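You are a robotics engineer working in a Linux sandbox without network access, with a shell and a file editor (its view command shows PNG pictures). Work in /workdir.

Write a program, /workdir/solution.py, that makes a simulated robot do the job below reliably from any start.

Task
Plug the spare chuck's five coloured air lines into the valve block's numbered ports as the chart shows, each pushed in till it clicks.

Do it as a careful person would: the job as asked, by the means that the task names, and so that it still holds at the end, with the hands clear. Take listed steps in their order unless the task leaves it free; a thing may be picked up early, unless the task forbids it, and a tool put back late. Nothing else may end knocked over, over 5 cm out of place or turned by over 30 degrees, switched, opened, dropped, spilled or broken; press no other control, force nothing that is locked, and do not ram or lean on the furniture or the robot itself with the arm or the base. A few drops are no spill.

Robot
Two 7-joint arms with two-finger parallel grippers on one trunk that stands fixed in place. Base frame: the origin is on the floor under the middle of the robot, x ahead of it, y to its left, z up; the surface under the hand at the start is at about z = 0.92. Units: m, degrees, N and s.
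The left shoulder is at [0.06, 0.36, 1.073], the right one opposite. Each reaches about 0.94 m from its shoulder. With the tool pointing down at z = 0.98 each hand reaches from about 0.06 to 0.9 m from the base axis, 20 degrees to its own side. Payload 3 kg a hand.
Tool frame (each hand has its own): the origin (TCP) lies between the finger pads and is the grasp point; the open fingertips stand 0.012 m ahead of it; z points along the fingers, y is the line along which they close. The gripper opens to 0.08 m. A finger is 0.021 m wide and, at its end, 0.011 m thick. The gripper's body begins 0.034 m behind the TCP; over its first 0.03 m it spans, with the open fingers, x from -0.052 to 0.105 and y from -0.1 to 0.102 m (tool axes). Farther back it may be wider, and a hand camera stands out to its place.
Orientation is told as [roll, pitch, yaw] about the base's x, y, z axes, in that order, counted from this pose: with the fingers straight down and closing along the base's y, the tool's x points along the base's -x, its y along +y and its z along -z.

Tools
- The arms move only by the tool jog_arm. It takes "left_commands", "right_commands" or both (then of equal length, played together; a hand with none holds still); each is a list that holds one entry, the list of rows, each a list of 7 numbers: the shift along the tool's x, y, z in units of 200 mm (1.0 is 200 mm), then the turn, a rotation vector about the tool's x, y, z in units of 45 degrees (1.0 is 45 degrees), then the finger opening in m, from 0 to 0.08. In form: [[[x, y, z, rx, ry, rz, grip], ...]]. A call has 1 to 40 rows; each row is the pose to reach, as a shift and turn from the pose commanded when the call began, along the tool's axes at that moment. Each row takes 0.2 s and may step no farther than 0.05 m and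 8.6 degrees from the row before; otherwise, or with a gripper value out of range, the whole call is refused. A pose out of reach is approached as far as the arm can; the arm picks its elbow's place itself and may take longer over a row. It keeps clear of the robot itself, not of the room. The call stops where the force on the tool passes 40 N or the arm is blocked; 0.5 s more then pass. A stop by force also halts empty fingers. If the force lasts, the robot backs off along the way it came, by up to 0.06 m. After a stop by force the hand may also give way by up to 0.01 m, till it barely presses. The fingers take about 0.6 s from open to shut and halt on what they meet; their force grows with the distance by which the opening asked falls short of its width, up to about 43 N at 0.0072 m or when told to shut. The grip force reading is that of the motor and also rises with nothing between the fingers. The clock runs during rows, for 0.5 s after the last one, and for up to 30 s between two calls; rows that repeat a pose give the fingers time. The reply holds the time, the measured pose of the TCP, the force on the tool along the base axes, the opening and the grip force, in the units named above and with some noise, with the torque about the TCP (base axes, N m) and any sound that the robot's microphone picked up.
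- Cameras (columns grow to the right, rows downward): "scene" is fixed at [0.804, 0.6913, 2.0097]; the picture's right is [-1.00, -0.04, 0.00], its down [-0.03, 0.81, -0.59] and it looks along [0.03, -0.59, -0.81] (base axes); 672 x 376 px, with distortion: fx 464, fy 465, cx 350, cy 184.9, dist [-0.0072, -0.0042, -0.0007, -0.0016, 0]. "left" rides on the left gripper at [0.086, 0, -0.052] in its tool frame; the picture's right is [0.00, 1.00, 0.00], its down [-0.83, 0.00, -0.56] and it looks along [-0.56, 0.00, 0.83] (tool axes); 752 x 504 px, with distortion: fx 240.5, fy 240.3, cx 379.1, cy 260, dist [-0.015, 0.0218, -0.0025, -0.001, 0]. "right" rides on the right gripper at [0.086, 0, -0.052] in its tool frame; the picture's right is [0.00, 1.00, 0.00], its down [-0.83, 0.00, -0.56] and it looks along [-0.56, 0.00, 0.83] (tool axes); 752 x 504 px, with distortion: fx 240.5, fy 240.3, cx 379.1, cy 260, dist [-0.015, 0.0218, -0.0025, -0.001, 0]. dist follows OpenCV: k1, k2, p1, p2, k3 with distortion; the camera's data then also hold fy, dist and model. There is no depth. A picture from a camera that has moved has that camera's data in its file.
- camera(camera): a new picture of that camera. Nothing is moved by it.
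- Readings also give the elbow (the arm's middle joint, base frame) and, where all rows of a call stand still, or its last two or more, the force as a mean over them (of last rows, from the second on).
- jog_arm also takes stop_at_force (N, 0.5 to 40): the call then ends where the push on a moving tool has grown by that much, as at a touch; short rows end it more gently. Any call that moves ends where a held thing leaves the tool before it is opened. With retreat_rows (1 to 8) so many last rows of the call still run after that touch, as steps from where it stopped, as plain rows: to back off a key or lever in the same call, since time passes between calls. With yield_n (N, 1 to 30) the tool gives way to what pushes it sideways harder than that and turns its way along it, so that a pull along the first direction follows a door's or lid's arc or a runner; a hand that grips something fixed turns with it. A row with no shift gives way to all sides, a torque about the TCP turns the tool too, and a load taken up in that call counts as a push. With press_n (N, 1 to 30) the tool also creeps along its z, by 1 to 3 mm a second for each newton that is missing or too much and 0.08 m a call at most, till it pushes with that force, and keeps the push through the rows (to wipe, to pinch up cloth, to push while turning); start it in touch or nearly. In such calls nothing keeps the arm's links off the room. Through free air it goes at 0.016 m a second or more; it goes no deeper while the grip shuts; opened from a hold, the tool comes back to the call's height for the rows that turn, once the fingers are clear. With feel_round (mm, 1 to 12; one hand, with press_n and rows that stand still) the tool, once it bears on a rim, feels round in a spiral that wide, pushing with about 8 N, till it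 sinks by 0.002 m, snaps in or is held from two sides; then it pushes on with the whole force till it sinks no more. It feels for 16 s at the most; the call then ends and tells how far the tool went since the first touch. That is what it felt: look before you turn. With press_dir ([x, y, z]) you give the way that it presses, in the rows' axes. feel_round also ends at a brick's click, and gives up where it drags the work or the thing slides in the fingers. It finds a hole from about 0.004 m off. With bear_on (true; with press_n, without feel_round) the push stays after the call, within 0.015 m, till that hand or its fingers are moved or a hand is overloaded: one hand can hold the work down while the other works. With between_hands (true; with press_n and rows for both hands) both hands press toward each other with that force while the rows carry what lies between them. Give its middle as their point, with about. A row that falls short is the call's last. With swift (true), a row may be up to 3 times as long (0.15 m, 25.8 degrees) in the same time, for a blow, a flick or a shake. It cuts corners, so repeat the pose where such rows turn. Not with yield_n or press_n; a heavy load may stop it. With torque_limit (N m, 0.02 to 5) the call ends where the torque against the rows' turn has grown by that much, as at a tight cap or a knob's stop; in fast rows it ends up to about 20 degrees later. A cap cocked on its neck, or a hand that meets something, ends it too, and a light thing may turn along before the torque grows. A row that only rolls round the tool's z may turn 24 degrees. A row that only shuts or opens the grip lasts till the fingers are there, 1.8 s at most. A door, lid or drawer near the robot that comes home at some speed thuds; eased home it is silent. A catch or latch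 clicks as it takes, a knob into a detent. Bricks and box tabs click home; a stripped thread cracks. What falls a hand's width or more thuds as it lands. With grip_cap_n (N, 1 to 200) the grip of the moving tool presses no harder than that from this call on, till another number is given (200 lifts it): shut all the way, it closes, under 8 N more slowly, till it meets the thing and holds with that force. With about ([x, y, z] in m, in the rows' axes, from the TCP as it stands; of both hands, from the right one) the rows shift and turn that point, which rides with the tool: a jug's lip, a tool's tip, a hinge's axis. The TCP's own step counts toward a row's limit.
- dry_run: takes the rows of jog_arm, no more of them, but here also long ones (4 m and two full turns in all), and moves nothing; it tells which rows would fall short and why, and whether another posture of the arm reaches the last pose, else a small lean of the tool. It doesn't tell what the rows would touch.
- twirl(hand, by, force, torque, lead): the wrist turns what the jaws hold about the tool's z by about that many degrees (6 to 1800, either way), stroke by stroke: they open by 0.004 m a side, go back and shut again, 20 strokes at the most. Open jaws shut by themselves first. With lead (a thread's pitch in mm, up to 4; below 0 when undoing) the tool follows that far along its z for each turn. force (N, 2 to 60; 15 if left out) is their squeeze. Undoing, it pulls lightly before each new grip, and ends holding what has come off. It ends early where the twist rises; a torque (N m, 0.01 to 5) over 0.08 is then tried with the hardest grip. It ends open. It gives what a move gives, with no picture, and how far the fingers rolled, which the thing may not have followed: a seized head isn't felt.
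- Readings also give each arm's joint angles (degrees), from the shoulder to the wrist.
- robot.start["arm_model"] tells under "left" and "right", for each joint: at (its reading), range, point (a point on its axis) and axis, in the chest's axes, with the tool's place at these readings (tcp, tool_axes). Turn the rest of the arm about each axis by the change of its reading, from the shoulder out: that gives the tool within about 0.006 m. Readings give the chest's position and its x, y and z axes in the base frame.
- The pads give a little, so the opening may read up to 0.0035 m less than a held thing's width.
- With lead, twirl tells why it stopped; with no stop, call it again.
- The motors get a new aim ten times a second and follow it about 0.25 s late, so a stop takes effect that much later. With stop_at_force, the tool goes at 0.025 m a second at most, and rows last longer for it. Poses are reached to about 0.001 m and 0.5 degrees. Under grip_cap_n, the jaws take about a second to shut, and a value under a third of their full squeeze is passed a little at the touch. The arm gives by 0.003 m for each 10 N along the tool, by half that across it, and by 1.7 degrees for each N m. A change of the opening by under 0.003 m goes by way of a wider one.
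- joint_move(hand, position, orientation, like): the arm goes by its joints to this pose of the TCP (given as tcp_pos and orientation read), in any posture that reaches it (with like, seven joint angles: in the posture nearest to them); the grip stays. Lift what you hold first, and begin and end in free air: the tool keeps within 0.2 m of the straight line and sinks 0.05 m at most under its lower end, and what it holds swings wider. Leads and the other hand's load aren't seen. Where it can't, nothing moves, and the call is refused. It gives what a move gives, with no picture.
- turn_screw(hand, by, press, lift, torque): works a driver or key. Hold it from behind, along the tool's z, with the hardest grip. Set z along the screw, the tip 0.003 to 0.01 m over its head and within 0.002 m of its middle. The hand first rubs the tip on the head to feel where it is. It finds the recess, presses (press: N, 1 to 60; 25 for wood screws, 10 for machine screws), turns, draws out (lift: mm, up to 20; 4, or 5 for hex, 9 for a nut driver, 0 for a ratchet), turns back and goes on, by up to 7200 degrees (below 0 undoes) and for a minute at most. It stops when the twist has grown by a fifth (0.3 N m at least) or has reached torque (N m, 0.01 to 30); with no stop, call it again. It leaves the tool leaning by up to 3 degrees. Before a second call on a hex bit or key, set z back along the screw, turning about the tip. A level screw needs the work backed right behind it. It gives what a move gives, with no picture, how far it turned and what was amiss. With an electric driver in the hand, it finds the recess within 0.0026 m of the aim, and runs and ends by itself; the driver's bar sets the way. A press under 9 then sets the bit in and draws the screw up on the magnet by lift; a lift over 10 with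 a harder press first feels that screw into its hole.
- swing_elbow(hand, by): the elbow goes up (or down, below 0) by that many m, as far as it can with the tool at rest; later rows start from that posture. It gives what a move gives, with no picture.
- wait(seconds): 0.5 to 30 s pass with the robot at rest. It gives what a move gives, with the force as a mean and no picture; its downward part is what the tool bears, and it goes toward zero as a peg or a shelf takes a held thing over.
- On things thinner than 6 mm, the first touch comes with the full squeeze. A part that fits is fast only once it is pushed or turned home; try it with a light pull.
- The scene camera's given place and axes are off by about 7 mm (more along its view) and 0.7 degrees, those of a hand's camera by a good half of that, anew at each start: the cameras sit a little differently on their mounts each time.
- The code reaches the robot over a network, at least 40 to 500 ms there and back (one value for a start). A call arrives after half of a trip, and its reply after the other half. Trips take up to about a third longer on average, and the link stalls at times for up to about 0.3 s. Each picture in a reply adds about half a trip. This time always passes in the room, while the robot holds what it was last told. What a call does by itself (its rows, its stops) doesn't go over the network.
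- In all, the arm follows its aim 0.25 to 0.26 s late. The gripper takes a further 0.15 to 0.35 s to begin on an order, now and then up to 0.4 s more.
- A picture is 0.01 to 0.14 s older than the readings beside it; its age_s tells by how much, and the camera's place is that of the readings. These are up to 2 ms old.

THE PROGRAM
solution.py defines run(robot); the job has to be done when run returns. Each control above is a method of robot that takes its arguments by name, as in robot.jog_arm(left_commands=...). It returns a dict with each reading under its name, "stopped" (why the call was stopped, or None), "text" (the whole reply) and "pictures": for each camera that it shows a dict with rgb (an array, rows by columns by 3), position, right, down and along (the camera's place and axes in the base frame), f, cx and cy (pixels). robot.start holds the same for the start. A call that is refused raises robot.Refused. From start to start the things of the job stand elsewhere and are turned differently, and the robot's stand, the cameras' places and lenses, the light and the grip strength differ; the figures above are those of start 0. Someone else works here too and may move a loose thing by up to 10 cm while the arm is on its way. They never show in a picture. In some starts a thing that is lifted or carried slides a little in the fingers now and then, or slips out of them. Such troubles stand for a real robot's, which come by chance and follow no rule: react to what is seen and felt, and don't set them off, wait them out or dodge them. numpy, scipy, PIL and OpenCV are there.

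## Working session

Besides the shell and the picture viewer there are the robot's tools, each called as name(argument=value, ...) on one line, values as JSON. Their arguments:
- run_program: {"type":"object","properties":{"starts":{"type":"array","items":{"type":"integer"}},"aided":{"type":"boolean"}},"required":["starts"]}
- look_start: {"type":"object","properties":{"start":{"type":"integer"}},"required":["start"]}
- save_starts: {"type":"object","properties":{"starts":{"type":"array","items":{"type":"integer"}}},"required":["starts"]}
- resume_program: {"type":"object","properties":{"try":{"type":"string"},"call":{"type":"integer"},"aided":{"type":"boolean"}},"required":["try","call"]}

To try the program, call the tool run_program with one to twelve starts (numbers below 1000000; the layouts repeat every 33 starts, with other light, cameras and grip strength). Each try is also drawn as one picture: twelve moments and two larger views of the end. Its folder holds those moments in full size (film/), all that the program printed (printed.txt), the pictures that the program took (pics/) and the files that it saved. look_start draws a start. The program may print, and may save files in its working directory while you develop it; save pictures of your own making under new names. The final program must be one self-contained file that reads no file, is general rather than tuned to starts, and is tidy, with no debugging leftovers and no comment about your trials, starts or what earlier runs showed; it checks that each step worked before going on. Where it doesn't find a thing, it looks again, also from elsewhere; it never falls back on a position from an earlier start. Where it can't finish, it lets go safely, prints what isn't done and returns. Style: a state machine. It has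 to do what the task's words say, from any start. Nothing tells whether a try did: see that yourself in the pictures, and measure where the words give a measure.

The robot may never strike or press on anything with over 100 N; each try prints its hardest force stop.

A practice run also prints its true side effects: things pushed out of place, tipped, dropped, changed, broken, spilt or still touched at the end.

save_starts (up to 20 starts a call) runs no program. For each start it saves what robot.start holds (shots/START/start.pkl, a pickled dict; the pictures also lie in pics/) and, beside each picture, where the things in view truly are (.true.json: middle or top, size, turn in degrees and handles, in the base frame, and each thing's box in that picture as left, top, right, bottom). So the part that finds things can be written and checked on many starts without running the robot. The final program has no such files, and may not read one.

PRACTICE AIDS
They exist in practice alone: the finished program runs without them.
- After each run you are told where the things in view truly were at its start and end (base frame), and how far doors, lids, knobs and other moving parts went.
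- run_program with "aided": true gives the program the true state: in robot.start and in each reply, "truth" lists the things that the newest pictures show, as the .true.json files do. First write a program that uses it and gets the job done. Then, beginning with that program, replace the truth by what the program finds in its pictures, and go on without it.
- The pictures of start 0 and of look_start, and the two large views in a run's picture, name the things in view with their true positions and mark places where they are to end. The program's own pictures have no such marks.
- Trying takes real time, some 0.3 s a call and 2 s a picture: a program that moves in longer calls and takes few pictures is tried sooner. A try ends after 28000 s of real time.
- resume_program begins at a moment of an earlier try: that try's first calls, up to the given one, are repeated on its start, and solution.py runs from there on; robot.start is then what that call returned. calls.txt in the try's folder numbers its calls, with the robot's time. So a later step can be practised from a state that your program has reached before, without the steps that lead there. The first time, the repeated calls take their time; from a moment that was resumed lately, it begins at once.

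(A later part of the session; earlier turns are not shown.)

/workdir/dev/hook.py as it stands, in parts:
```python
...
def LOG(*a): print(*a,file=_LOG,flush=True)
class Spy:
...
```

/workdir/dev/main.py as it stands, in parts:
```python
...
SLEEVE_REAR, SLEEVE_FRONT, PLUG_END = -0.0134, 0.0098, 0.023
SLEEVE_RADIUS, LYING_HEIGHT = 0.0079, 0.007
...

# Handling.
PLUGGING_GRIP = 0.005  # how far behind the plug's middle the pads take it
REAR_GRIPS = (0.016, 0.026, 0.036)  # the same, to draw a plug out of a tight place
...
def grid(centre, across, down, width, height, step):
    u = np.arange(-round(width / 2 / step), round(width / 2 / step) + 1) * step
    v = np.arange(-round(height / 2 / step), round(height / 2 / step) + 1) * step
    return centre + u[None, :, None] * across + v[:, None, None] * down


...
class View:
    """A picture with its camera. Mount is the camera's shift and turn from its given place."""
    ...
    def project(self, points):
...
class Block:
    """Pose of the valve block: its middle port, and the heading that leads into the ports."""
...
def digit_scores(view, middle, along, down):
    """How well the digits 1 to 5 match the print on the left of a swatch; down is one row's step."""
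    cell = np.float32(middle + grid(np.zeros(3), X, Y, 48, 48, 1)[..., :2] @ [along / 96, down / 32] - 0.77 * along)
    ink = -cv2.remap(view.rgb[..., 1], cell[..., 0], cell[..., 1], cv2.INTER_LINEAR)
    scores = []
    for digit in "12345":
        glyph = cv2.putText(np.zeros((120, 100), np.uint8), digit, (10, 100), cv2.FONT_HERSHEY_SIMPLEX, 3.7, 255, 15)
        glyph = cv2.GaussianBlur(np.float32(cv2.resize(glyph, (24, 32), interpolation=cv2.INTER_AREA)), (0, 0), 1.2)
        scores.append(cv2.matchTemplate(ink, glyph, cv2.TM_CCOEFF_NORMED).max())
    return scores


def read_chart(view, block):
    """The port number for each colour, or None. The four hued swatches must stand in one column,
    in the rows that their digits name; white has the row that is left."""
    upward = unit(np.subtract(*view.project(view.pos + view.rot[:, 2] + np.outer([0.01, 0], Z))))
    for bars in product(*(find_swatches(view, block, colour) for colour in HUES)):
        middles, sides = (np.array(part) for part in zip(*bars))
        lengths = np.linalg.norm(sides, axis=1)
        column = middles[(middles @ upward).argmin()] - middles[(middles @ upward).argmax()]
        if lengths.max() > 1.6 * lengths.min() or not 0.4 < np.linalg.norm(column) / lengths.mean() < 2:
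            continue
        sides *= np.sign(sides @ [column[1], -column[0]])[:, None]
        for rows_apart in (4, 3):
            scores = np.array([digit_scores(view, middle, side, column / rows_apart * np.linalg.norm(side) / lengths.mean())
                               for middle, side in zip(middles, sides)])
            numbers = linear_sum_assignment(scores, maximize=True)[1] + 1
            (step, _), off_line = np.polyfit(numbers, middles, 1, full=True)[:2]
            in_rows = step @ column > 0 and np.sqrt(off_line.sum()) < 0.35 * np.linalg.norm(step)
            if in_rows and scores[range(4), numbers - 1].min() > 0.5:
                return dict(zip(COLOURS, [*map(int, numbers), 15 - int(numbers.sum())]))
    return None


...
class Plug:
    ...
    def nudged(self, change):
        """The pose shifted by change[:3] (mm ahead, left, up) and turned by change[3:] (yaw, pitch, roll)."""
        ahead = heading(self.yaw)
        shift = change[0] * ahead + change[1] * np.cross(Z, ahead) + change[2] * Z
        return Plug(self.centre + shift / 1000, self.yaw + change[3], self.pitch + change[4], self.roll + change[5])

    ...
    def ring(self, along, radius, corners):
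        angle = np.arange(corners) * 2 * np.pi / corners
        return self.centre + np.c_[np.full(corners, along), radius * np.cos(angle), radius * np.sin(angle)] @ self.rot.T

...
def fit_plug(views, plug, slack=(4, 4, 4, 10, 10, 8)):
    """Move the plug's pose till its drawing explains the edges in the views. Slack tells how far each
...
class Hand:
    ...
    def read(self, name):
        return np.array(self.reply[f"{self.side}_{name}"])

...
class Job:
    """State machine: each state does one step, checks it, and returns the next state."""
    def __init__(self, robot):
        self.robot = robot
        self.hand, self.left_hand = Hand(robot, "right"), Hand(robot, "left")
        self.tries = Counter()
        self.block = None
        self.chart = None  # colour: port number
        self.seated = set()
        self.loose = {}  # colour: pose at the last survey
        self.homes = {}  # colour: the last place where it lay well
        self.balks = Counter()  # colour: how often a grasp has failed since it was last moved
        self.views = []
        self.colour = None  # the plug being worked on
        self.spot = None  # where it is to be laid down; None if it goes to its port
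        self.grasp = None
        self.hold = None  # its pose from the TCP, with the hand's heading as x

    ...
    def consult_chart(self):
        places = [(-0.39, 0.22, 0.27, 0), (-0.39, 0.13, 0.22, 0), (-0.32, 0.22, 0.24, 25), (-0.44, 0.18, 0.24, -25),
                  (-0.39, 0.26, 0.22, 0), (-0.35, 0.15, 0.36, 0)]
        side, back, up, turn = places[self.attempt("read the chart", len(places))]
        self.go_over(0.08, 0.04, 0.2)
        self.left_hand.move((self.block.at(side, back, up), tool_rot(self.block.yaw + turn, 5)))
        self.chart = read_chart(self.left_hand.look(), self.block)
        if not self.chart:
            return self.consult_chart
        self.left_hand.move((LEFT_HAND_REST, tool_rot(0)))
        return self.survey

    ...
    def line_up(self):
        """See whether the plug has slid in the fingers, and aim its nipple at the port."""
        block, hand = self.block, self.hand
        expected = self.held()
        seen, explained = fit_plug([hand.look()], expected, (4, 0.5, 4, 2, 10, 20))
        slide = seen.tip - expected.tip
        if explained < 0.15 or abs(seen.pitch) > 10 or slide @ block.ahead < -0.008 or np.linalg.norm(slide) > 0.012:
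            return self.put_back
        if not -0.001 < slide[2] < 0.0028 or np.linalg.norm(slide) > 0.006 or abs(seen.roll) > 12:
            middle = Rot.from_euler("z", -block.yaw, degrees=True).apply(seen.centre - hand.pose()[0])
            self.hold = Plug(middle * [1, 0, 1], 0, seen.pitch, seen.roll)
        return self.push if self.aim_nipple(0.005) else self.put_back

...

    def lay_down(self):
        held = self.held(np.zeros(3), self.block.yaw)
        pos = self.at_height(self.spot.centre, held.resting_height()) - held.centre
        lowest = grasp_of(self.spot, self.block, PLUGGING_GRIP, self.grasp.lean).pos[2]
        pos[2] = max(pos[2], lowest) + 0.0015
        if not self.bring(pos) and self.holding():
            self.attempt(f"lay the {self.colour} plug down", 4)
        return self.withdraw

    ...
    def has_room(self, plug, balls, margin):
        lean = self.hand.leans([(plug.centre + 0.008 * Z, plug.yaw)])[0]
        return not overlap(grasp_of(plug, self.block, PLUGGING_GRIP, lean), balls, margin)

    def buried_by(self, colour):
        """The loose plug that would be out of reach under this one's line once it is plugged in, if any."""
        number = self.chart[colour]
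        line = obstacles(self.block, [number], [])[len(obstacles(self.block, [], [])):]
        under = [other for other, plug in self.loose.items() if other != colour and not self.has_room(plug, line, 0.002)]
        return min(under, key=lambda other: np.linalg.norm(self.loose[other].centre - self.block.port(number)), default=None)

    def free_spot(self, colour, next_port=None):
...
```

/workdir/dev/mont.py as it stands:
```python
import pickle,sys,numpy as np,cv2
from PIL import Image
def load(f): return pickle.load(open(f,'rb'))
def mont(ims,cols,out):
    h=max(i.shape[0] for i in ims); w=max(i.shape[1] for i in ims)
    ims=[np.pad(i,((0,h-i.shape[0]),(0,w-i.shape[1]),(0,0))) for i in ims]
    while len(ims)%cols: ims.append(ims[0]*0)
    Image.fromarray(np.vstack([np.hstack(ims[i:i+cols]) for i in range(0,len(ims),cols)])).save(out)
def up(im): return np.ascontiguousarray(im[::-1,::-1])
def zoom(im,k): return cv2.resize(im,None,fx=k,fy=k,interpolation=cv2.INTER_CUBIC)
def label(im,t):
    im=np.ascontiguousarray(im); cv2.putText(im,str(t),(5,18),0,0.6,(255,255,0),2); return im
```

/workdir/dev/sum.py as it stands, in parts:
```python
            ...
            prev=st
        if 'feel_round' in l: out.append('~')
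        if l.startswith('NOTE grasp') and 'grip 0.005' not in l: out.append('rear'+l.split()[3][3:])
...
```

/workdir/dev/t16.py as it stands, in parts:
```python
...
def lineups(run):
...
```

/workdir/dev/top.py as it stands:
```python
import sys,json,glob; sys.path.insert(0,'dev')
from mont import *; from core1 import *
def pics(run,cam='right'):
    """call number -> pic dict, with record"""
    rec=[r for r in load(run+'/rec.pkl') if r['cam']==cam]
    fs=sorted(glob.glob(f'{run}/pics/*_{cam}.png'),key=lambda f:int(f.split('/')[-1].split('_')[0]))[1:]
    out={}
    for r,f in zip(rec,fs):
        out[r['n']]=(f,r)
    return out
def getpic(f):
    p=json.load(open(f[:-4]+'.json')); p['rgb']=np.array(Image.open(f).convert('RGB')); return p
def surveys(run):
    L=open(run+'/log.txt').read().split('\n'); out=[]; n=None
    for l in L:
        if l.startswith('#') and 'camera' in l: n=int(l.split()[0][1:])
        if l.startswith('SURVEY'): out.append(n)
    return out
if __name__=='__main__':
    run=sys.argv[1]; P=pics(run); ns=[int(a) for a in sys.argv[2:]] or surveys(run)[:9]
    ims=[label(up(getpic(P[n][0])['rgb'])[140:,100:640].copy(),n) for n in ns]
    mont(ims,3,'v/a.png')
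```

```bash
cd /workdir; awk '/STATE take/{c++} c==1||c==2' runs/012_start35/log.txt | cut -c1-210 | head -48; python dev/top.py runs/012_start38
```

```text
STATE take yellow  
NOTE grasp grip 0.005 turn 0 lean 7 overlap 0.0 0.5 (1.07,79,7.0 y-3 p0) err [ 0.2  0.6 -0.1] [ 0.5937 -0.0593  0.9346]
#27 t40.3 jog_ r [0.593, -0.0594, 0.9895] [-0.1, -7.2, 41.4] F [0.8, 0.6, -0.7] T [0.03, 0.03, 0.04] gap 0.0219 0.1 j4 116.6  
#28 t43.1 jog_ r [0.5939, -0.0603, 0.9426] [-0.1, -7.2, 41.4] F [0.6, 0.2, -0.1] T [0.03, 0.02, -0.03] gap 0.0219 0.0 j4 118.4  {'stop_at_force': 8}
#29 t44.5 jog_ r [0.5934, -0.0595, 0.9344] [-0.1, -7.1, 41.4] F [-0.4, 0.1, 0.4] T [-0.01, 0.0, 0.02] gap 0.0219 0.0 j4 118.6  {'stop_at_force': 8}
#30 t46.2 jog_ r [0.5935, -0.0595, 0.9345] [0.0, -6.7, 41.4] F [0.9, -0.1, 0.2] T [0.0, 0.02, -0.01] gap 0.0147 38.7 j4 118.1  
STATE lay_down yellow spot (-0.18,68,7.0 y0 p0) hold [ 6.3 -0.  -7.6] p0.0 r0.0
#31 t47.5 jog_ r [0.5932, -0.0595, 0.9426] [0.0, -6.7, 41.4] F [-0.2, 0.3, -0.6] T [0.0, -0.03, -0.02] gap 0.0147 37.8 j4 118.0  {'stop_at_force': 15}
      moved yellow air plug [0.598, -0.055, 0.927] -> [0.598, -0.055, 0.935] -48.0 91
#32 t50.6 jog_ r [0.5679, -0.0171, 0.9418] [0.0, -6.7, 44.8] F [-0.4, -0.3, -0.2] T [-0.02, 0.0, 0.01] gap 0.0147 37.7 j4 117.9  {'stop_at_force': 15}
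      moved yellow air plug [0.598, -0.055, 0.935] -> [0.572, -0.013, 0.934] -45.0 91
#33 t51.9 jog_ r [0.5682, -0.0183, 0.9355] [0.0, -6.7, 44.8] F [0.0, 0.3, -0.3] T [-0.01, -0.01, 0.03] gap 0.0147 38.5 j4 118.1  {'stop_at_force': 8}
      moved yellow air plug [0.572, -0.013, 0.934] -> [0.573, -0.014, 0.928] -45.0 91
STATE withdraw yellow  hold [ 6.3 -0.  -7.6] p0.0 r0.0
#34 t53.4 jog_ r [0.5679, -0.0183, 0.9357] [-0.1, -7.0, 45.1] F [0.3, 0.6, -0.2] T [-0.03, -0.02, 0.07] gap 0.0218 0.6 j4 118.4  
#35 t55.3 jog_ r [0.5654, -0.0196, 1.0097] [-0.1, -7.0, 45.1] F [0.3, 0.5, -0.1] T [-0.01, -0.03, -0.01] gap 0.0217 0.0 j4 116.0  
      moved yellow air plug [0.572, -0.013, 0.927] -> [0.603, -0.033, 0.927] -38.0 90
STATE survey yellow  
#36 t57.0 jog_ r [0.6496, -0.0792, 1.0459] [0.1, -12.9, 27.1] F [-0.4, 0.4, 0.0] T [0.01, -0.01, 0.0] gap 0.0217 0.1 j4 109.0  
#37 camera right
#38 t59.2 jog_ r [0.6851, -0.1151, 1.0448] [0.1, -12.9, 63.1] F [0.4, -0.1, -0.4] T [0.02, 0.02, -0.01] gap 0.0217 0.0 j4 101.3  
#39 camera right
SURVEY R(4.12,50,7.0 y0 p0) Y(0.75,60,7.0 y7 p0) G(5.29,75,7.0 y-8 p0) B(1.95,68,7.0 y-4 p0) W(3.15,50,7.0 y-1 p0) seated []
   errs R[ 0.3  0.9 -0.1] Y[-0.4 -0.5 -0.1] G[ 0.4  1.  -0.1] B[-0.7  0.6 -0.1] W[-0.5  0.  -0.1]
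STATE choose yellow  
STATE approach yellow spot (-0.18,60,7.0 y0 p0) 
#40 t62.9 jog_ r [0.5983, -0.0375, 1.0005] [-0.1, -7.1, 52.0] F [0.7, -0.4, -0.7] T [0.01, -0.01, -0.03] gap 0.0217 0.1 j4 112.1  
#41 camera right
NOTE fit 1 d [ 0.8  0.6 -0.3] tip d [ 1.   0.4 -0.3] p 0.1 r -0.5 expl 0.54
STATE take yellow  
NOTE grasp grip 0.005 turn 0 lean 7 overlap 0.0 0.0 (0.75,60,7.0 y7 p0) err [-0.3 -0.6 -0.1] [ 0.599  -0.0382  0.9346]
#42 t64.8 jog_ r [0.5977, -0.0377, 0.99] [0.0, -7.1, 52.0] F [-0.2, -0.6, 0.2] T [-0.02, 0.01, 0.0] gap 0.0217 0.1 j4 112.8  
#43 t67.6 jog_ r [0.599, -0.0379, 0.9423] [0.0, -7.1, 52.0] F [0.1, -0.5, 0.7] T [-0.03, 0.0, -0.02] gap 0.0217 0.1 j4 114.4  {'stop_at_force': 8}
#44 t69.1 jog_ r [0.5995, -0.0383, 0.9349] [0.0, -7.1, 52.0] F [0.8, -0.1, 0.0] T [-0.05, -0.02, -0.01] gap 0.0217 0.0 j4 114.6  {'stop_at_force': 8}
#45 t70.4 jog_ r [0.5995, -0.0382, 0.9349] [0.0, -7.1, 52.0] F [-0.1, -0.2, -0.4] T [0.0, -0.01, 0.05] gap 0.0144 37.3 j4 114.6  
STATE lay_down yellow spot (-0.18,60,7.0 y0 p0) hold [ 5.6  0.  -8. ] p0.0 r0.0
#46 t71.7 jog_ r [0.6001, -0.0377, 0.943] [0.0, -7.1, 52.0] F [0.1, 0.1, -0.4] T [0.0, -0.04, 0.0] gap 0.0144 38.3 j4 114.2  {'stop_at_force': 15}
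      moved yellow air plug [0.603, -0.034, 0.927] -> [0.604, -0.033, 0.935] -38.0 90
#47 t74.4 jog_ r [0.5737, -0.0116, 0.9423] [0.0, -7.1, 45.1] F [1.0, -0.5, -0.4] T [0.0, -0.03, 0.02] gap 0.0144 37.4 j4 116.4  {'stop_at_force': 15}
      moved yellow air plug [0.604, -0.033, 0.935] -> [0.578, -0.008, 0.935] -45.0 90
#48 t75.7 jog_ r [0.5738, -0.0118, 0.936] [0.0, -7.1, 45.1] F [-0.1, -1.1, 0.5] T [-0.03, -0.02, 0.01] gap 0.0144 38.3 j4 116.5  {'stop_at_force': 8}
      moved yellow air plug [0.578, -0.008, 0.935] -> [0.578, -0.008, 0.928] -45.0 90
STATE withdraw yellow  hold [ 5.6  0.  -8. ] p0.0 r0.0
#49 t77.0 jog_ r [0.5739, -0.0119, 0.9361] [0.0, -7.1, 45.1] F [0.1, -0.4, -0.2] T [-0.02, 0.02, -0.01] gap 0.0218 0.8 j4 116.5  
#50 t78.9 jog_ r [0.5705, -0.0148, 1.0091] [0.0, -7.1, 45.1] F [-1.5, 0.3, 0.2] T [0.0, 0.04, -0.03] gap 0.0217 0.0 j4 114.5  
      moved yellow air plug [0.577, -0.008, 0.927] -> [0.578, -0.015, 0.927] -19.0 90
STATE survey yellow  
#51 t80.5 jog_ r [0.649, -0.079, 1.0445] [0.0, -12.6, 27.1] F [0.0, -0.3, 0.0] T [-0.03, 0.0, 0.01] gap 0.0217 0.0 j4 109.0  
```

View /workdir/v/a.png

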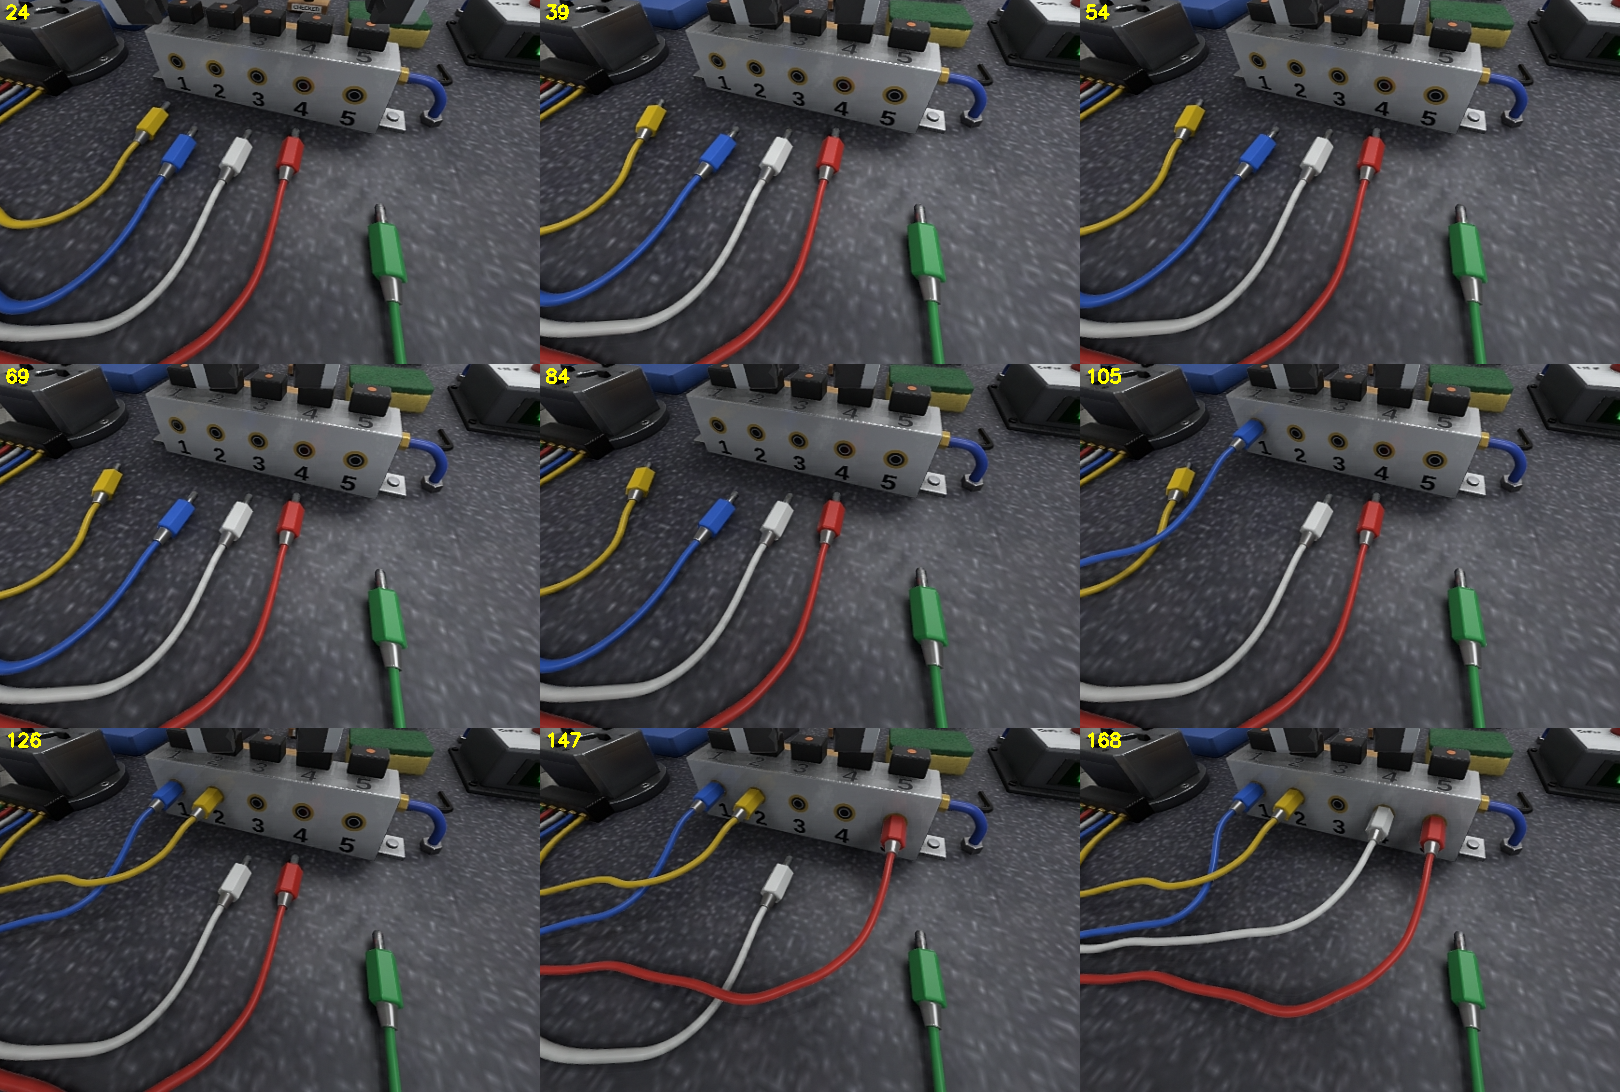

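```bash
cd /workdir; grep -H "moved" runs/01[12]*/log.txt | grep -v "air plug" | head; cat > dev/t17.py <<'EOF'
import sys; sys.path.insert(0,'dev')
from t16 import *
ims=[]
for run in sys.argv[1:]:
    for n,c,v,exp,t,b in lineups(run):
        s,e=fit_plug([v],exp,(4,0.5,4,2,10,20))
        if e<0.21 or abs(s.roll)>8 or abs(s.pitch)>4.2:
            print(len(ims),run,n,c,'true',np.round((np.array(t['centre'])-exp.centre)*1000,1),t['tilt'],'fit',np.round((s.centre-exp.centre)*1000,1),round(s.pitch,1),round(s.roll),round(e,2))
            u=v.project(exp.centre).astype(int); k=3
            im=cv2.resize(np.uint8(v.rgb[u[1]-45:u[1]+55,u[0]-40:u[0]+40]),None,fx=k,fy=k,interpolation=cv2.INTER_CUBIC)
            for al,ra,co in((SLEEVE_REAR,SLEEVE_RADIUS,6),(SLEEVE_FRONT,SLEEVE_RADIUS,6)):
                for p in v.project(s.ring(al,ra,co)): cv2.circle(im,tuple(np.int32((p-u+[40,45]+.5)*k-.5).tolist()),1,(255,0,255),-1)
            ims.append(label(im,len(ims)))
mont(ims,6,'v/a.png')
EOF
python dev/t17.py runs/012*; ls runs/012_start43/pics | grep left; python - <<'EOF'
import sys; sys.path.insert(0,'/workdir/dev')
from mont import *; import glob
fs=sorted(glob.glob('/workdir/runs/012_start43/pics/*left.png'))[1:]
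mont([up(np.array(Image.open(f).convert('RGB'))) for f in fs],2,'/workdir/v/b.png')
EOF
```

```text
runs/012_start45/log.txt:      moved cut-out slug [0.71, 0.512, 0.929] -> [0.678, 0.544, 0.928] -70.0 0
0 runs/012_start36 178 green true [ 0.6 -0.1 -0. ] 91 fit [-1.7  0.2  1. ] -0.7 -1 0.14
1 runs/012_start36 197 green true [ 0.2 -0.3  0. ] 91 fit [-1.4  0.5  0.7] -0.3 -1 0.15
2 runs/012_start36 216 green true [ 1.2 -0.1  0.1] 91 fit [-1.4  0.4  1.1] -0.9 -1 0.15
3 runs/012_start37 129 white true [0.2 0.3 0.4] 90 fit [ 2.8 -1.5 -1.5] 5.2 -1 0.37
4 runs/012_start43 160 white true [0.2 0.3 0.5] 90 fit [ 3.1 -0.2 -1.5] 5.9 0 0.38
5 runs/012_start43 181 green true [ 0.  -0.3  0.2] 91 fit [-2.1 -0.9  0.9] -1.2 0 0.2
6 runs/012_start49 86 yellow true [-0.   0.6  0.4] 94 fit [ 0.8  1.1 -0.4] 6.7 31 0.38
7 runs/012_start49 144 white true [-0.5  0.1  0. ] 90 fit [ 1.5  1.9 -1. ] 5.4 -1 0.42
8 runs/012_start49 166 green true [0.9 0.9 0.2] 95 fit [1.2 0.8 0.1] 5.2 26 0.26
9 runs/012_start55 55 yellow true [ 0.1 -0.2 -0. ] 86 fit [-1.8 -0.1  1.1] -4.3 -3 0.33
10 runs/012_start55 148 green true [ 0.9  0.9 -0.4] 93 fit [ 0.   1.9 -0.8] 2.4 26 0.23
11 runs/012_start62 64 blue true [ 0.3 -0.   0.3] 91 fit [ 1.2 -0.1 -0. ] 3.8 13 0.33
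12 runs/012_start62 163 green true [0.3 0.4 0.5] 91 fit [1.2 0.7 0. ] 4.7 -12 0.3
000_left.json
000_left.png
023_left.json
023_left.png
026_left.json
026_left.png
```

View /workdir/v/a.png

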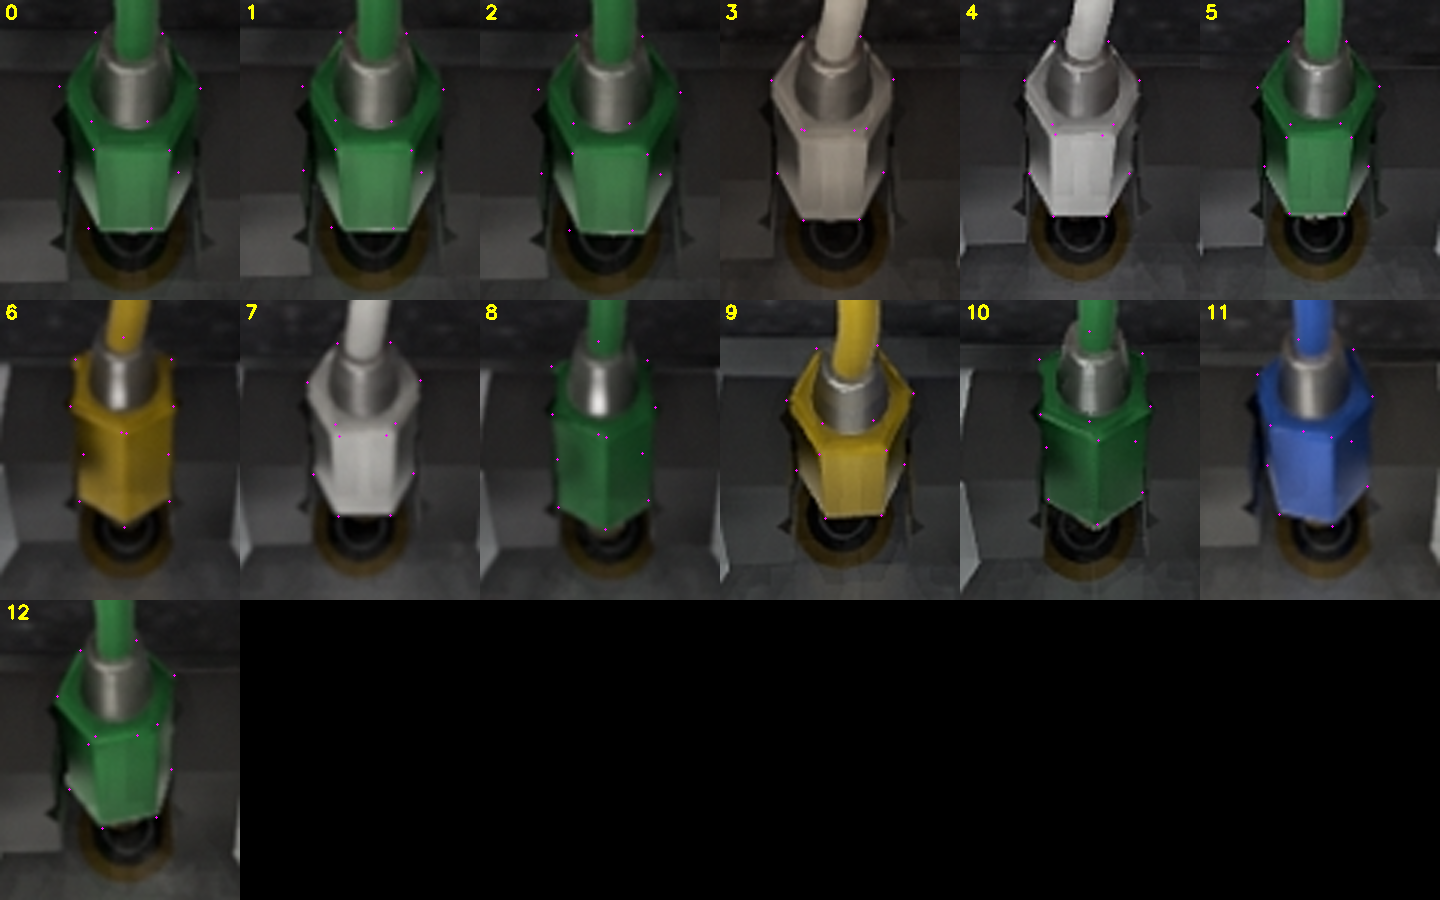

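View /workdir/v/b.png

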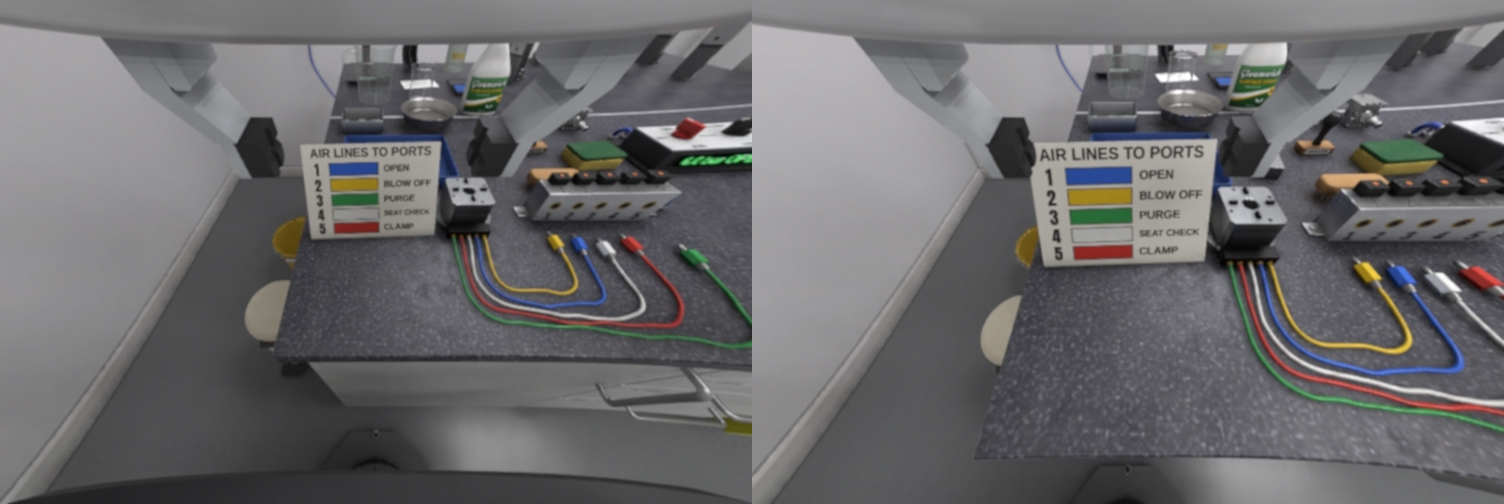

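```bash
cd /workdir; cat > dev/t18.py <<'EOF'
import sys,glob; sys.path.insert(0,'dev')
from t16 import *
import main
D=[(run,)+x for run in sorted(glob.glob('runs/01[12]_*')) for x in lineups(run)]
for name,slack in dict(old=(4,0.5,4,2,10,20),a=(4,2,4,2,10,20),b=(2,2,4,2,10,20),c=(1.5,2,2,2,10,20)).items():
    E=[]
    for run,n,c,v,exp,t,b in D:
        s,e=fit_plug([v],exp,slack)
        true_tip=np.array(t['centre'])[2]+PLUG_END*np.sin(np.radians(t['tilt']-90))
        E.append((e,(s.tip[2]-true_tip)*1000,s.pitch-(t['tilt']-90),(s.centre-t['centre'])@b.ahead*1000))
    E=np.array(E); print(name,'expl min/5%/med',np.percentile(E[:,0],[0,5,50]).round(2),'tipz',E[:,1].mean().round(2),E[:,1].std().round(2),'pitch',E[:,2].mean().round(2),E[:,2].std().round(2),'axial',E[:,3].mean().round(2),E[:,3].std().round(2))
EOF
python dev/t18.py
cat > dev/t19.py <<'EOF'
import sys,glob,pickle; sys.path.insert(0,'dev')
from top import getpic
from mont import *
import main
from main import *
def charts():
    for run in sorted(glob.glob('runs/0*')):
        try: cal=pickle.load(open(run+'/cal.pkl','rb'))
        except Exception: continue
        if 'middle' not in cal: continue
        for f in sorted(glob.glob(run+'/pics/*left.png'))[1:]:
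            yield f,View(getpic(f)),Block(cal['middle'],cal['yaw'])
if __name__=='__main__':
    cells=[]; ds=main.digit_scores
    def spy(view,middle,along,down):
        cell = np.float32(middle + grid(np.zeros(3), X, Y, 48, 48, 1)[..., :2] @ [along / 96, down / 32] - 0.77 * along)
        cur.append(zoom(np.uint8(cv2.remap(view.rgb,cell[...,0],cell[...,1],cv2.INTER_LINEAR)),2)); s=ds(view,middle,along,down); sc.append(s); return s
    main.digit_scores=spy
    for f,v,b in charts():
        cur=[]; sc=[]; r=read_chart(v,b)
        print(f,r and list(r.values()),len(cur),[f'{np.argmax(s)+1}:{np.sort(s)[-1]:.2f}/{np.sort(s)[-2]:.2f}' for s in sc[:4]])
        cells+=cur[:4]
    mont(cells,16,'v/a.png')
EOF
python dev/t19.py
```

```text
old expl min/5%/med [0.14 0.22 0.31] tipz 0.76 0.59 pitch 1.22 1.68 axial -0.18 1.42
a expl min/5%/med [0.14 0.2  0.31] tipz 0.71 0.61 pitch 1.23 1.77 axial -0.11 1.49
b expl min/5%/med [0.14 0.21 0.31] tipz 0.74 0.58 pitch 0.98 1.45 axial -0.37 1.06
c expl min/5%/med [0.14 0.22 0.31] tipz 0.68 0.59 pitch 1.12 1.43 axial -0.13 1.06Traceback (most recent call last):
  File "/workdir/dev/t19.py", line 19, in <module>
    for f,v,b in charts():
                 ~~~~~~^^
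  File "/workdir/dev/t19.py", line 10, in charts
    if 'middle' not in cal: continue
       ^^^^^^^^^^^^^^^^^^^
ValueError: The truth value of an array with more than one element is ambiguous. Use a.any() or a.all()
```

View /workdir/v/a.png

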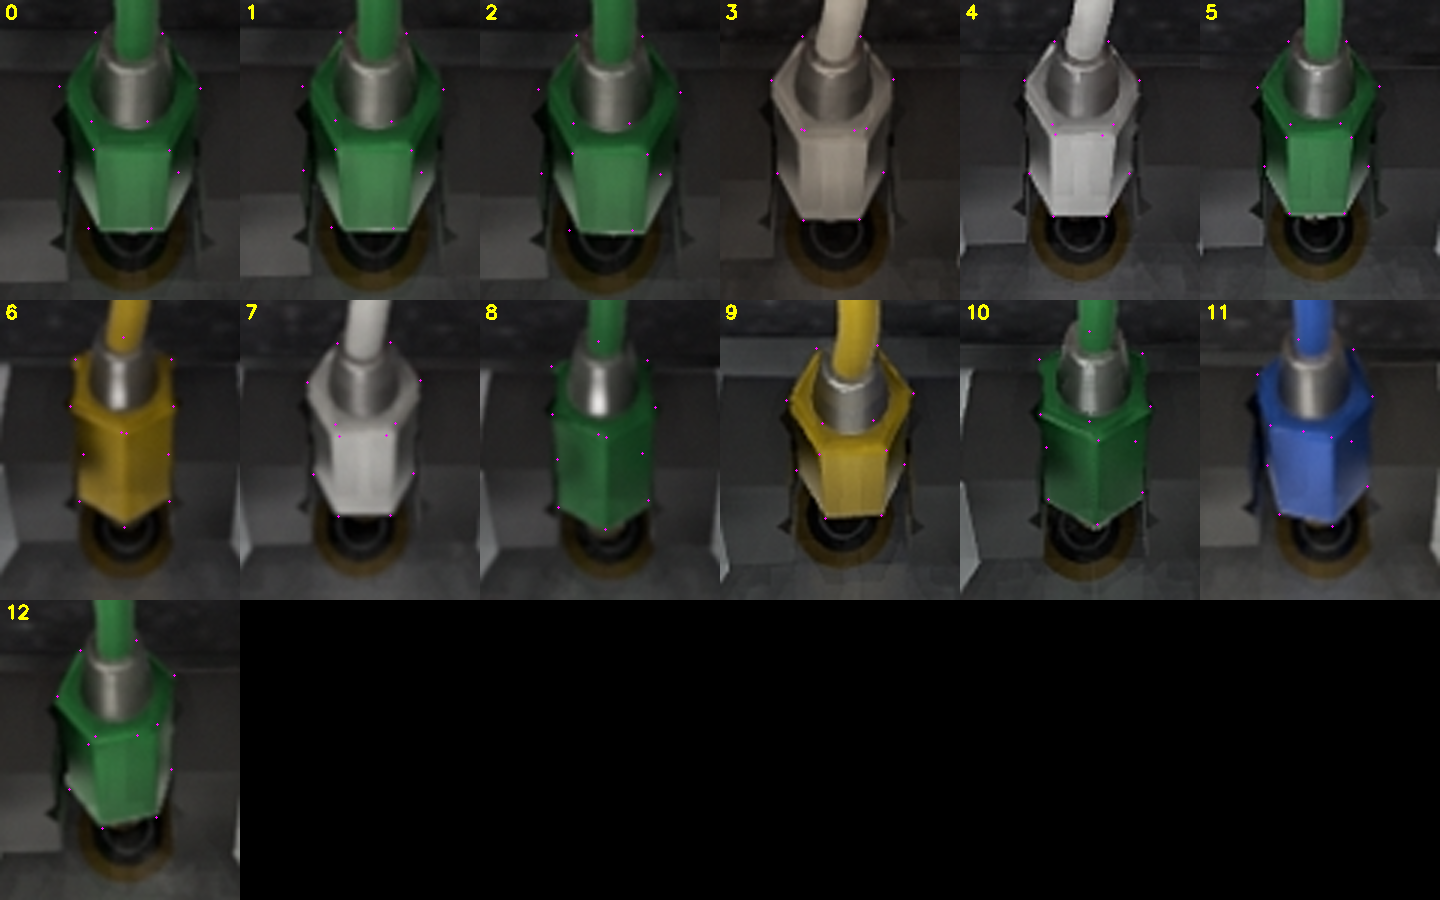

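```bash
cd /workdir; sed -i "s/if 'middle' not in cal: continue/if not isinstance(cal,dict) or 'middle' not in cal: continue/" dev/t19.py; python dev/t19.py
```

```text
runs/011_start0/pics/023_left.png [5, 2, 3, 1, 4] 4 ['5:0.81/0.76', '2:0.90/0.71', '3:0.81/0.80', '1:0.95/0.69']
runs/011_start31/pics/023_left.png [5, 2, 3, 1, 4] 4 ['5:0.87/0.76', '2:0.92/0.66', '3:0.85/0.81', '1:0.93/0.70']
runs/011_start9/pics/023_left.png [5, 2, 3, 1, 4] 4 ['5:0.86/0.73', '2:0.92/0.68', '3:0.82/0.78', '1:0.95/0.70']
runs/012_start35/pics/023_left.png [5, 2, 3, 1, 4] 4 ['5:0.88/0.75', '2:0.92/0.66', '3:0.85/0.80', '1:0.95/0.69']
runs/012_start36/pics/023_left.png [5, 2, 3, 1, 4] 4 ['5:0.84/0.77', '2:0.90/0.72', '3:0.82/0.79', '1:0.96/0.71']
runs/012_start37/pics/024_left.png [5, 2, 3, 1, 4] 4 ['5:0.72/0.71', '2:0.85/0.75', '1:0.77/0.76', '1:0.95/0.69']
runs/012_start38/pics/024_left.png [5, 2, 3, 1, 4] 4 ['5:0.84/0.76', '2:0.90/0.74', '3:0.83/0.80', '1:0.96/0.71']
runs/012_start43/pics/023_left.png None 8 ['4:0.77/0.76', '2:0.87/0.79', '3:0.82/0.78', '1:0.95/0.73']
runs/012_start43/pics/026_left.png [5, 2, 3, 1, 4] 4 ['5:0.79/0.74', '2:0.89/0.75', '3:0.83/0.80', '1:0.95/0.73']
runs/012_start45/pics/023_left.png [5, 2, 3, 1, 4] 4 ['5:0.84/0.78', '2:0.89/0.73', '3:0.83/0.80', '1:0.95/0.69']
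runs/012_start46/pics/023_left.png [5, 2, 3, 1, 4] 4 ['5:0.85/0.78', '2:0.92/0.72', '3:0.84/0.81', '1:0.96/0.70']
runs/012_start49/pics/023_left.png [5, 2, 3, 1, 4] 4 ['5:0.81/0.75', '2:0.90/0.71', '2:0.81/0.80', '1:0.95/0.72']
runs/012_start54/pics/023_left.png [5, 2, 3, 1, 4] 4 ['5:0.87/0.76', '2:0.93/0.64', '3:0.83/0.79', '1:0.93/0.69']
runs/012_start55/pics/023_left.png [5, 2, 3, 1, 4] 4 ['5:0.82/0.77', '2:0.89/0.73', '3:0.81/0.79', '1:0.96/0.71']
runs/012_start60/pics/023_left.png [5, 2, 3, 1, 4] 4 ['5:0.83/0.76', '2:0.89/0.75', '3:0.82/0.80', '1:0.94/0.70']
runs/012_start62/pics/023_left.png [5, 2, 3, 1, 4] 4 ['5:0.79/0.73', '2:0.89/0.75', '3:0.83/0.82', '1:0.94/0.72']
```

View /workdir/v/a.png

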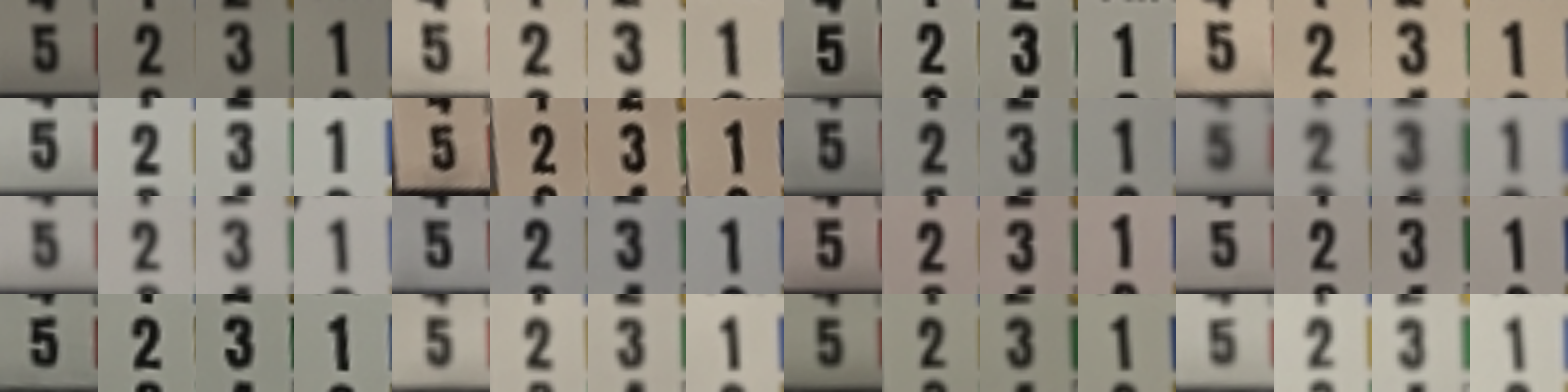

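```bash
cd /workdir; python - <<'EOF'
s=open('dev/main.py').read()
old=s[s.index('    scores = []\n    for digit in "12345":'):s.index('def read_chart')]
new='''    scores = []
    for strokes in DIGIT_STROKES:
        glyph = cv2.polylines(np.zeros((120, 90), np.uint8), [np.int32(np.reshape(strokes, (-1, 2)) * 5 + [22, 15])], False, 255, 16)
        glyph = cv2.GaussianBlur(np.float32(glyph), (0, 0), 4)
        scores.append(max(cv2.matchTemplate(ink, cv2.resize(glyph, size), cv2.TM_CCOEFF_NORMED).max()
                          for size in product((18, 21, 24), (26, 29))))
    return scores


'''
s=s.replace(old,new)
s=s.replace('''# Handling.
''','''# The digits 1 to 5, each as one line through points (x, y) of a 9 by 18 field.
DIGIT_STROKES = ((2, 3, 5, 0, 5, 18),
                 (0, 4, 1, 1, 4, 0, 7, 1, 8, 5, 1, 15, 0, 18, 8, 18),
                 (0, 4, 1, 1, 4, 0, 7, 1, 8, 5, 5, 8, 8, 11, 8, 16, 4, 18, 1, 17, 0, 14),
                 (7, 18, 7, 0, 0, 13, 9, 13),
                 (8, 0, 1, 0, 1, 8, 5, 6, 8, 8, 8, 16, 4, 18, 1, 17, 0, 14))

# Handling.
''')
open('dev/main.py','w').write(s)
EOF
python dev/t19.py | cut -c6-
```

```text
011_start0/pics/023_left.png [5, 2, 3, 1, 4] 4 ['5:0.90/0.77', '2:0.92/0.75', '3:0.93/0.79', '1:0.97/0.72']
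011_start31/pics/023_left.png [5, 2, 3, 1, 4] 4 ['5:0.92/0.78', '2:0.91/0.75', '3:0.94/0.78', '1:0.96/0.73']
011_start9/pics/023_left.png [5, 2, 3, 1, 4] 4 ['5:0.92/0.76', '2:0.92/0.74', '3:0.92/0.76', '1:0.98/0.73']
012_start35/pics/023_left.png [5, 2, 3, 1, 4] 4 ['5:0.91/0.76', '2:0.92/0.73', '3:0.94/0.78', '1:0.95/0.74']
012_start36/pics/023_left.png [5, 2, 3, 1, 4] 4 ['5:0.90/0.79', '2:0.90/0.76', '3:0.91/0.79', '1:0.98/0.72']
012_start37/pics/024_left.png [5, 2, 3, 1, 4] 4 ['5:0.91/0.80', '2:0.90/0.75', '3:0.93/0.78', '1:0.98/0.71']
012_start38/pics/024_left.png [5, 2, 3, 1, 4] 4 ['5:0.90/0.76', '2:0.90/0.76', '3:0.94/0.78', '1:0.96/0.73']
012_start43/pics/023_left.png [5, 2, 3, 1, 4] 4 ['5:0.81/0.77', '2:0.86/0.78', '3:0.84/0.78', '1:0.96/0.74']
012_start43/pics/026_left.png [5, 2, 3, 1, 4] 4 ['5:0.87/0.76', '2:0.89/0.75', '3:0.91/0.78', '1:0.97/0.74']
012_start45/pics/023_left.png [5, 2, 3, 1, 4] 4 ['5:0.92/0.79', '2:0.89/0.75', '3:0.90/0.77', '1:0.97/0.71']
012_start46/pics/023_left.png [5, 2, 3, 1, 4] 4 ['5:0.92/0.78', '2:0.93/0.75', '3:0.94/0.77', '1:0.97/0.73']
012_start49/pics/023_left.png [5, 2, 3, 1, 4] 4 ['5:0.91/0.79', '2:0.91/0.74', '3:0.93/0.79', '1:0.98/0.73']
012_start54/pics/023_left.png [5, 2, 3, 1, 4] 4 ['5:0.94/0.77', '2:0.93/0.74', '3:0.93/0.76', '1:0.95/0.73']
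012_start55/pics/023_left.png [5, 2, 3, 1, 4] 4 ['5:0.90/0.77', '2:0.89/0.76', '3:0.91/0.77', '1:0.97/0.73']
012_start60/pics/023_left.png [5, 2, 3, 1, 4] 4 ['5:0.90/0.75', '2:0.90/0.74', '3:0.91/0.79', '1:0.96/0.73']
012_start62/pics/023_left.png [5, 2, 3, 1, 4] 4 ['5:0.89/0.74', '2:0.89/0.75', '3:0.90/0.79', '1:0.96/0.73']
```

```bash
cd /workdir; python - <<'EOF'
s=open('dev/main.py').read()
s=s.replace("""places = [(-0.39, 0.22, 0.27, 0), (-0.39, 0.13, 0.22, 0), (-0.32,""","""places = [(-0.39, 0.17, 0.23, 0), (-0.39, 0.1, 0.22, 0), (-0.32,""")
s=s.replace("(-0.39, 0.26, 0.22, 0), (-0.35, 0.15, 0.36, 0)]","(-0.39, 0.28, 0.24, 0), (-0.35, 0.15, 0.36, 0)]")
s=s.replace("if explained < 0.15 or abs(seen.pitch) > 10","if explained < 0.08 or abs(seen.pitch) > 10")
s=s.replace("""        under = [other for other, plug in self.loose.items() if other != colour and not self.has_room(plug, line, 0.002)]
""","""        under = [other for other, plug in self.loose.items()
                 if other != colour and not self.has_room(plug, line, 0.002 - 0.002 * self.layings[other])]
""")
s=s.replace("""        self.views = []
""","""        self.layings = Counter()  # colour: how often it was laid down; a plug that springs back gets less room
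        self.views = {}  # colour: the views in which it was found
""")
s=s.replace("""    def lay_down(self):
        held =""","""    def lay_down(self):
        self.layings[self.colour] += 1
        held =""")
open('dev/main.py','w').write(s)
EOF
cat > dev/fault.py <<'EOF'

# ---- fault injection
import random as _rd
_R=_rd.Random(); _LEFT=dict(drop=3,slide=2); _J=[None]
_bring=Job.bring
def bring(s,pos):
    _J[0]=s; s.leg=0
    try: return _bring(s,pos)
    finally: _J[0]=None
Job.bring=bring
_ga=Spy.__getattr__
def _getattr(s,name):
    call=_ga(s,name)
    if name!='jog_arm': return call
    def jog(**kw):
        j=_J[0]
        if j is not None:
            j.leg+=1
            rows=kw['right_commands'][0]
            if _LEFT['drop'] and j.leg in(1,2) and _R.random()<(0.1,0.35)[j.leg-1]:
                _LEFT['drop']-=1; k=_R.randint(1,len(rows)); LOG('NOTE FAULT drop',j.colour,'leg',j.leg,k,len(rows))
                call(**dict(kw,right_commands=[rows[:k]]))
                call(right_commands=[[[0]*6+[0.018]]*2]); rep=call(right_commands=[[[0]*7]*2])
                return dict(rep,stopped='the held thing left the tool')
        return call(**kw)
    return jog
Spy.__getattr__=_getattr
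_lu=Job.line_up
def line_up(s):
    if _LEFT['slide'] and _R.random()<0.35:
        _LEFT['slide']-=1; d=[_R.uniform(-4,4),0,_R.uniform(-3,3),0,_R.uniform(-8,8),0]; LOG('NOTE FAULT slide',np.round(d,1))
        s.hold=s.hold.nudged(d)
    return _lu(s)
Job.line_up=line_up
EOF
sed -i "s/        if 'feel_round' in l: out.append('~')/        if 'feel_round' in l: out.append('~')\n        if 'FAULT' in l: out.append('['+l.split()[2]+']')/" dev/sum.py
cat dev/main.py dev/hook.py dev/fault.py > solution.py
```

```text
(no output)
```

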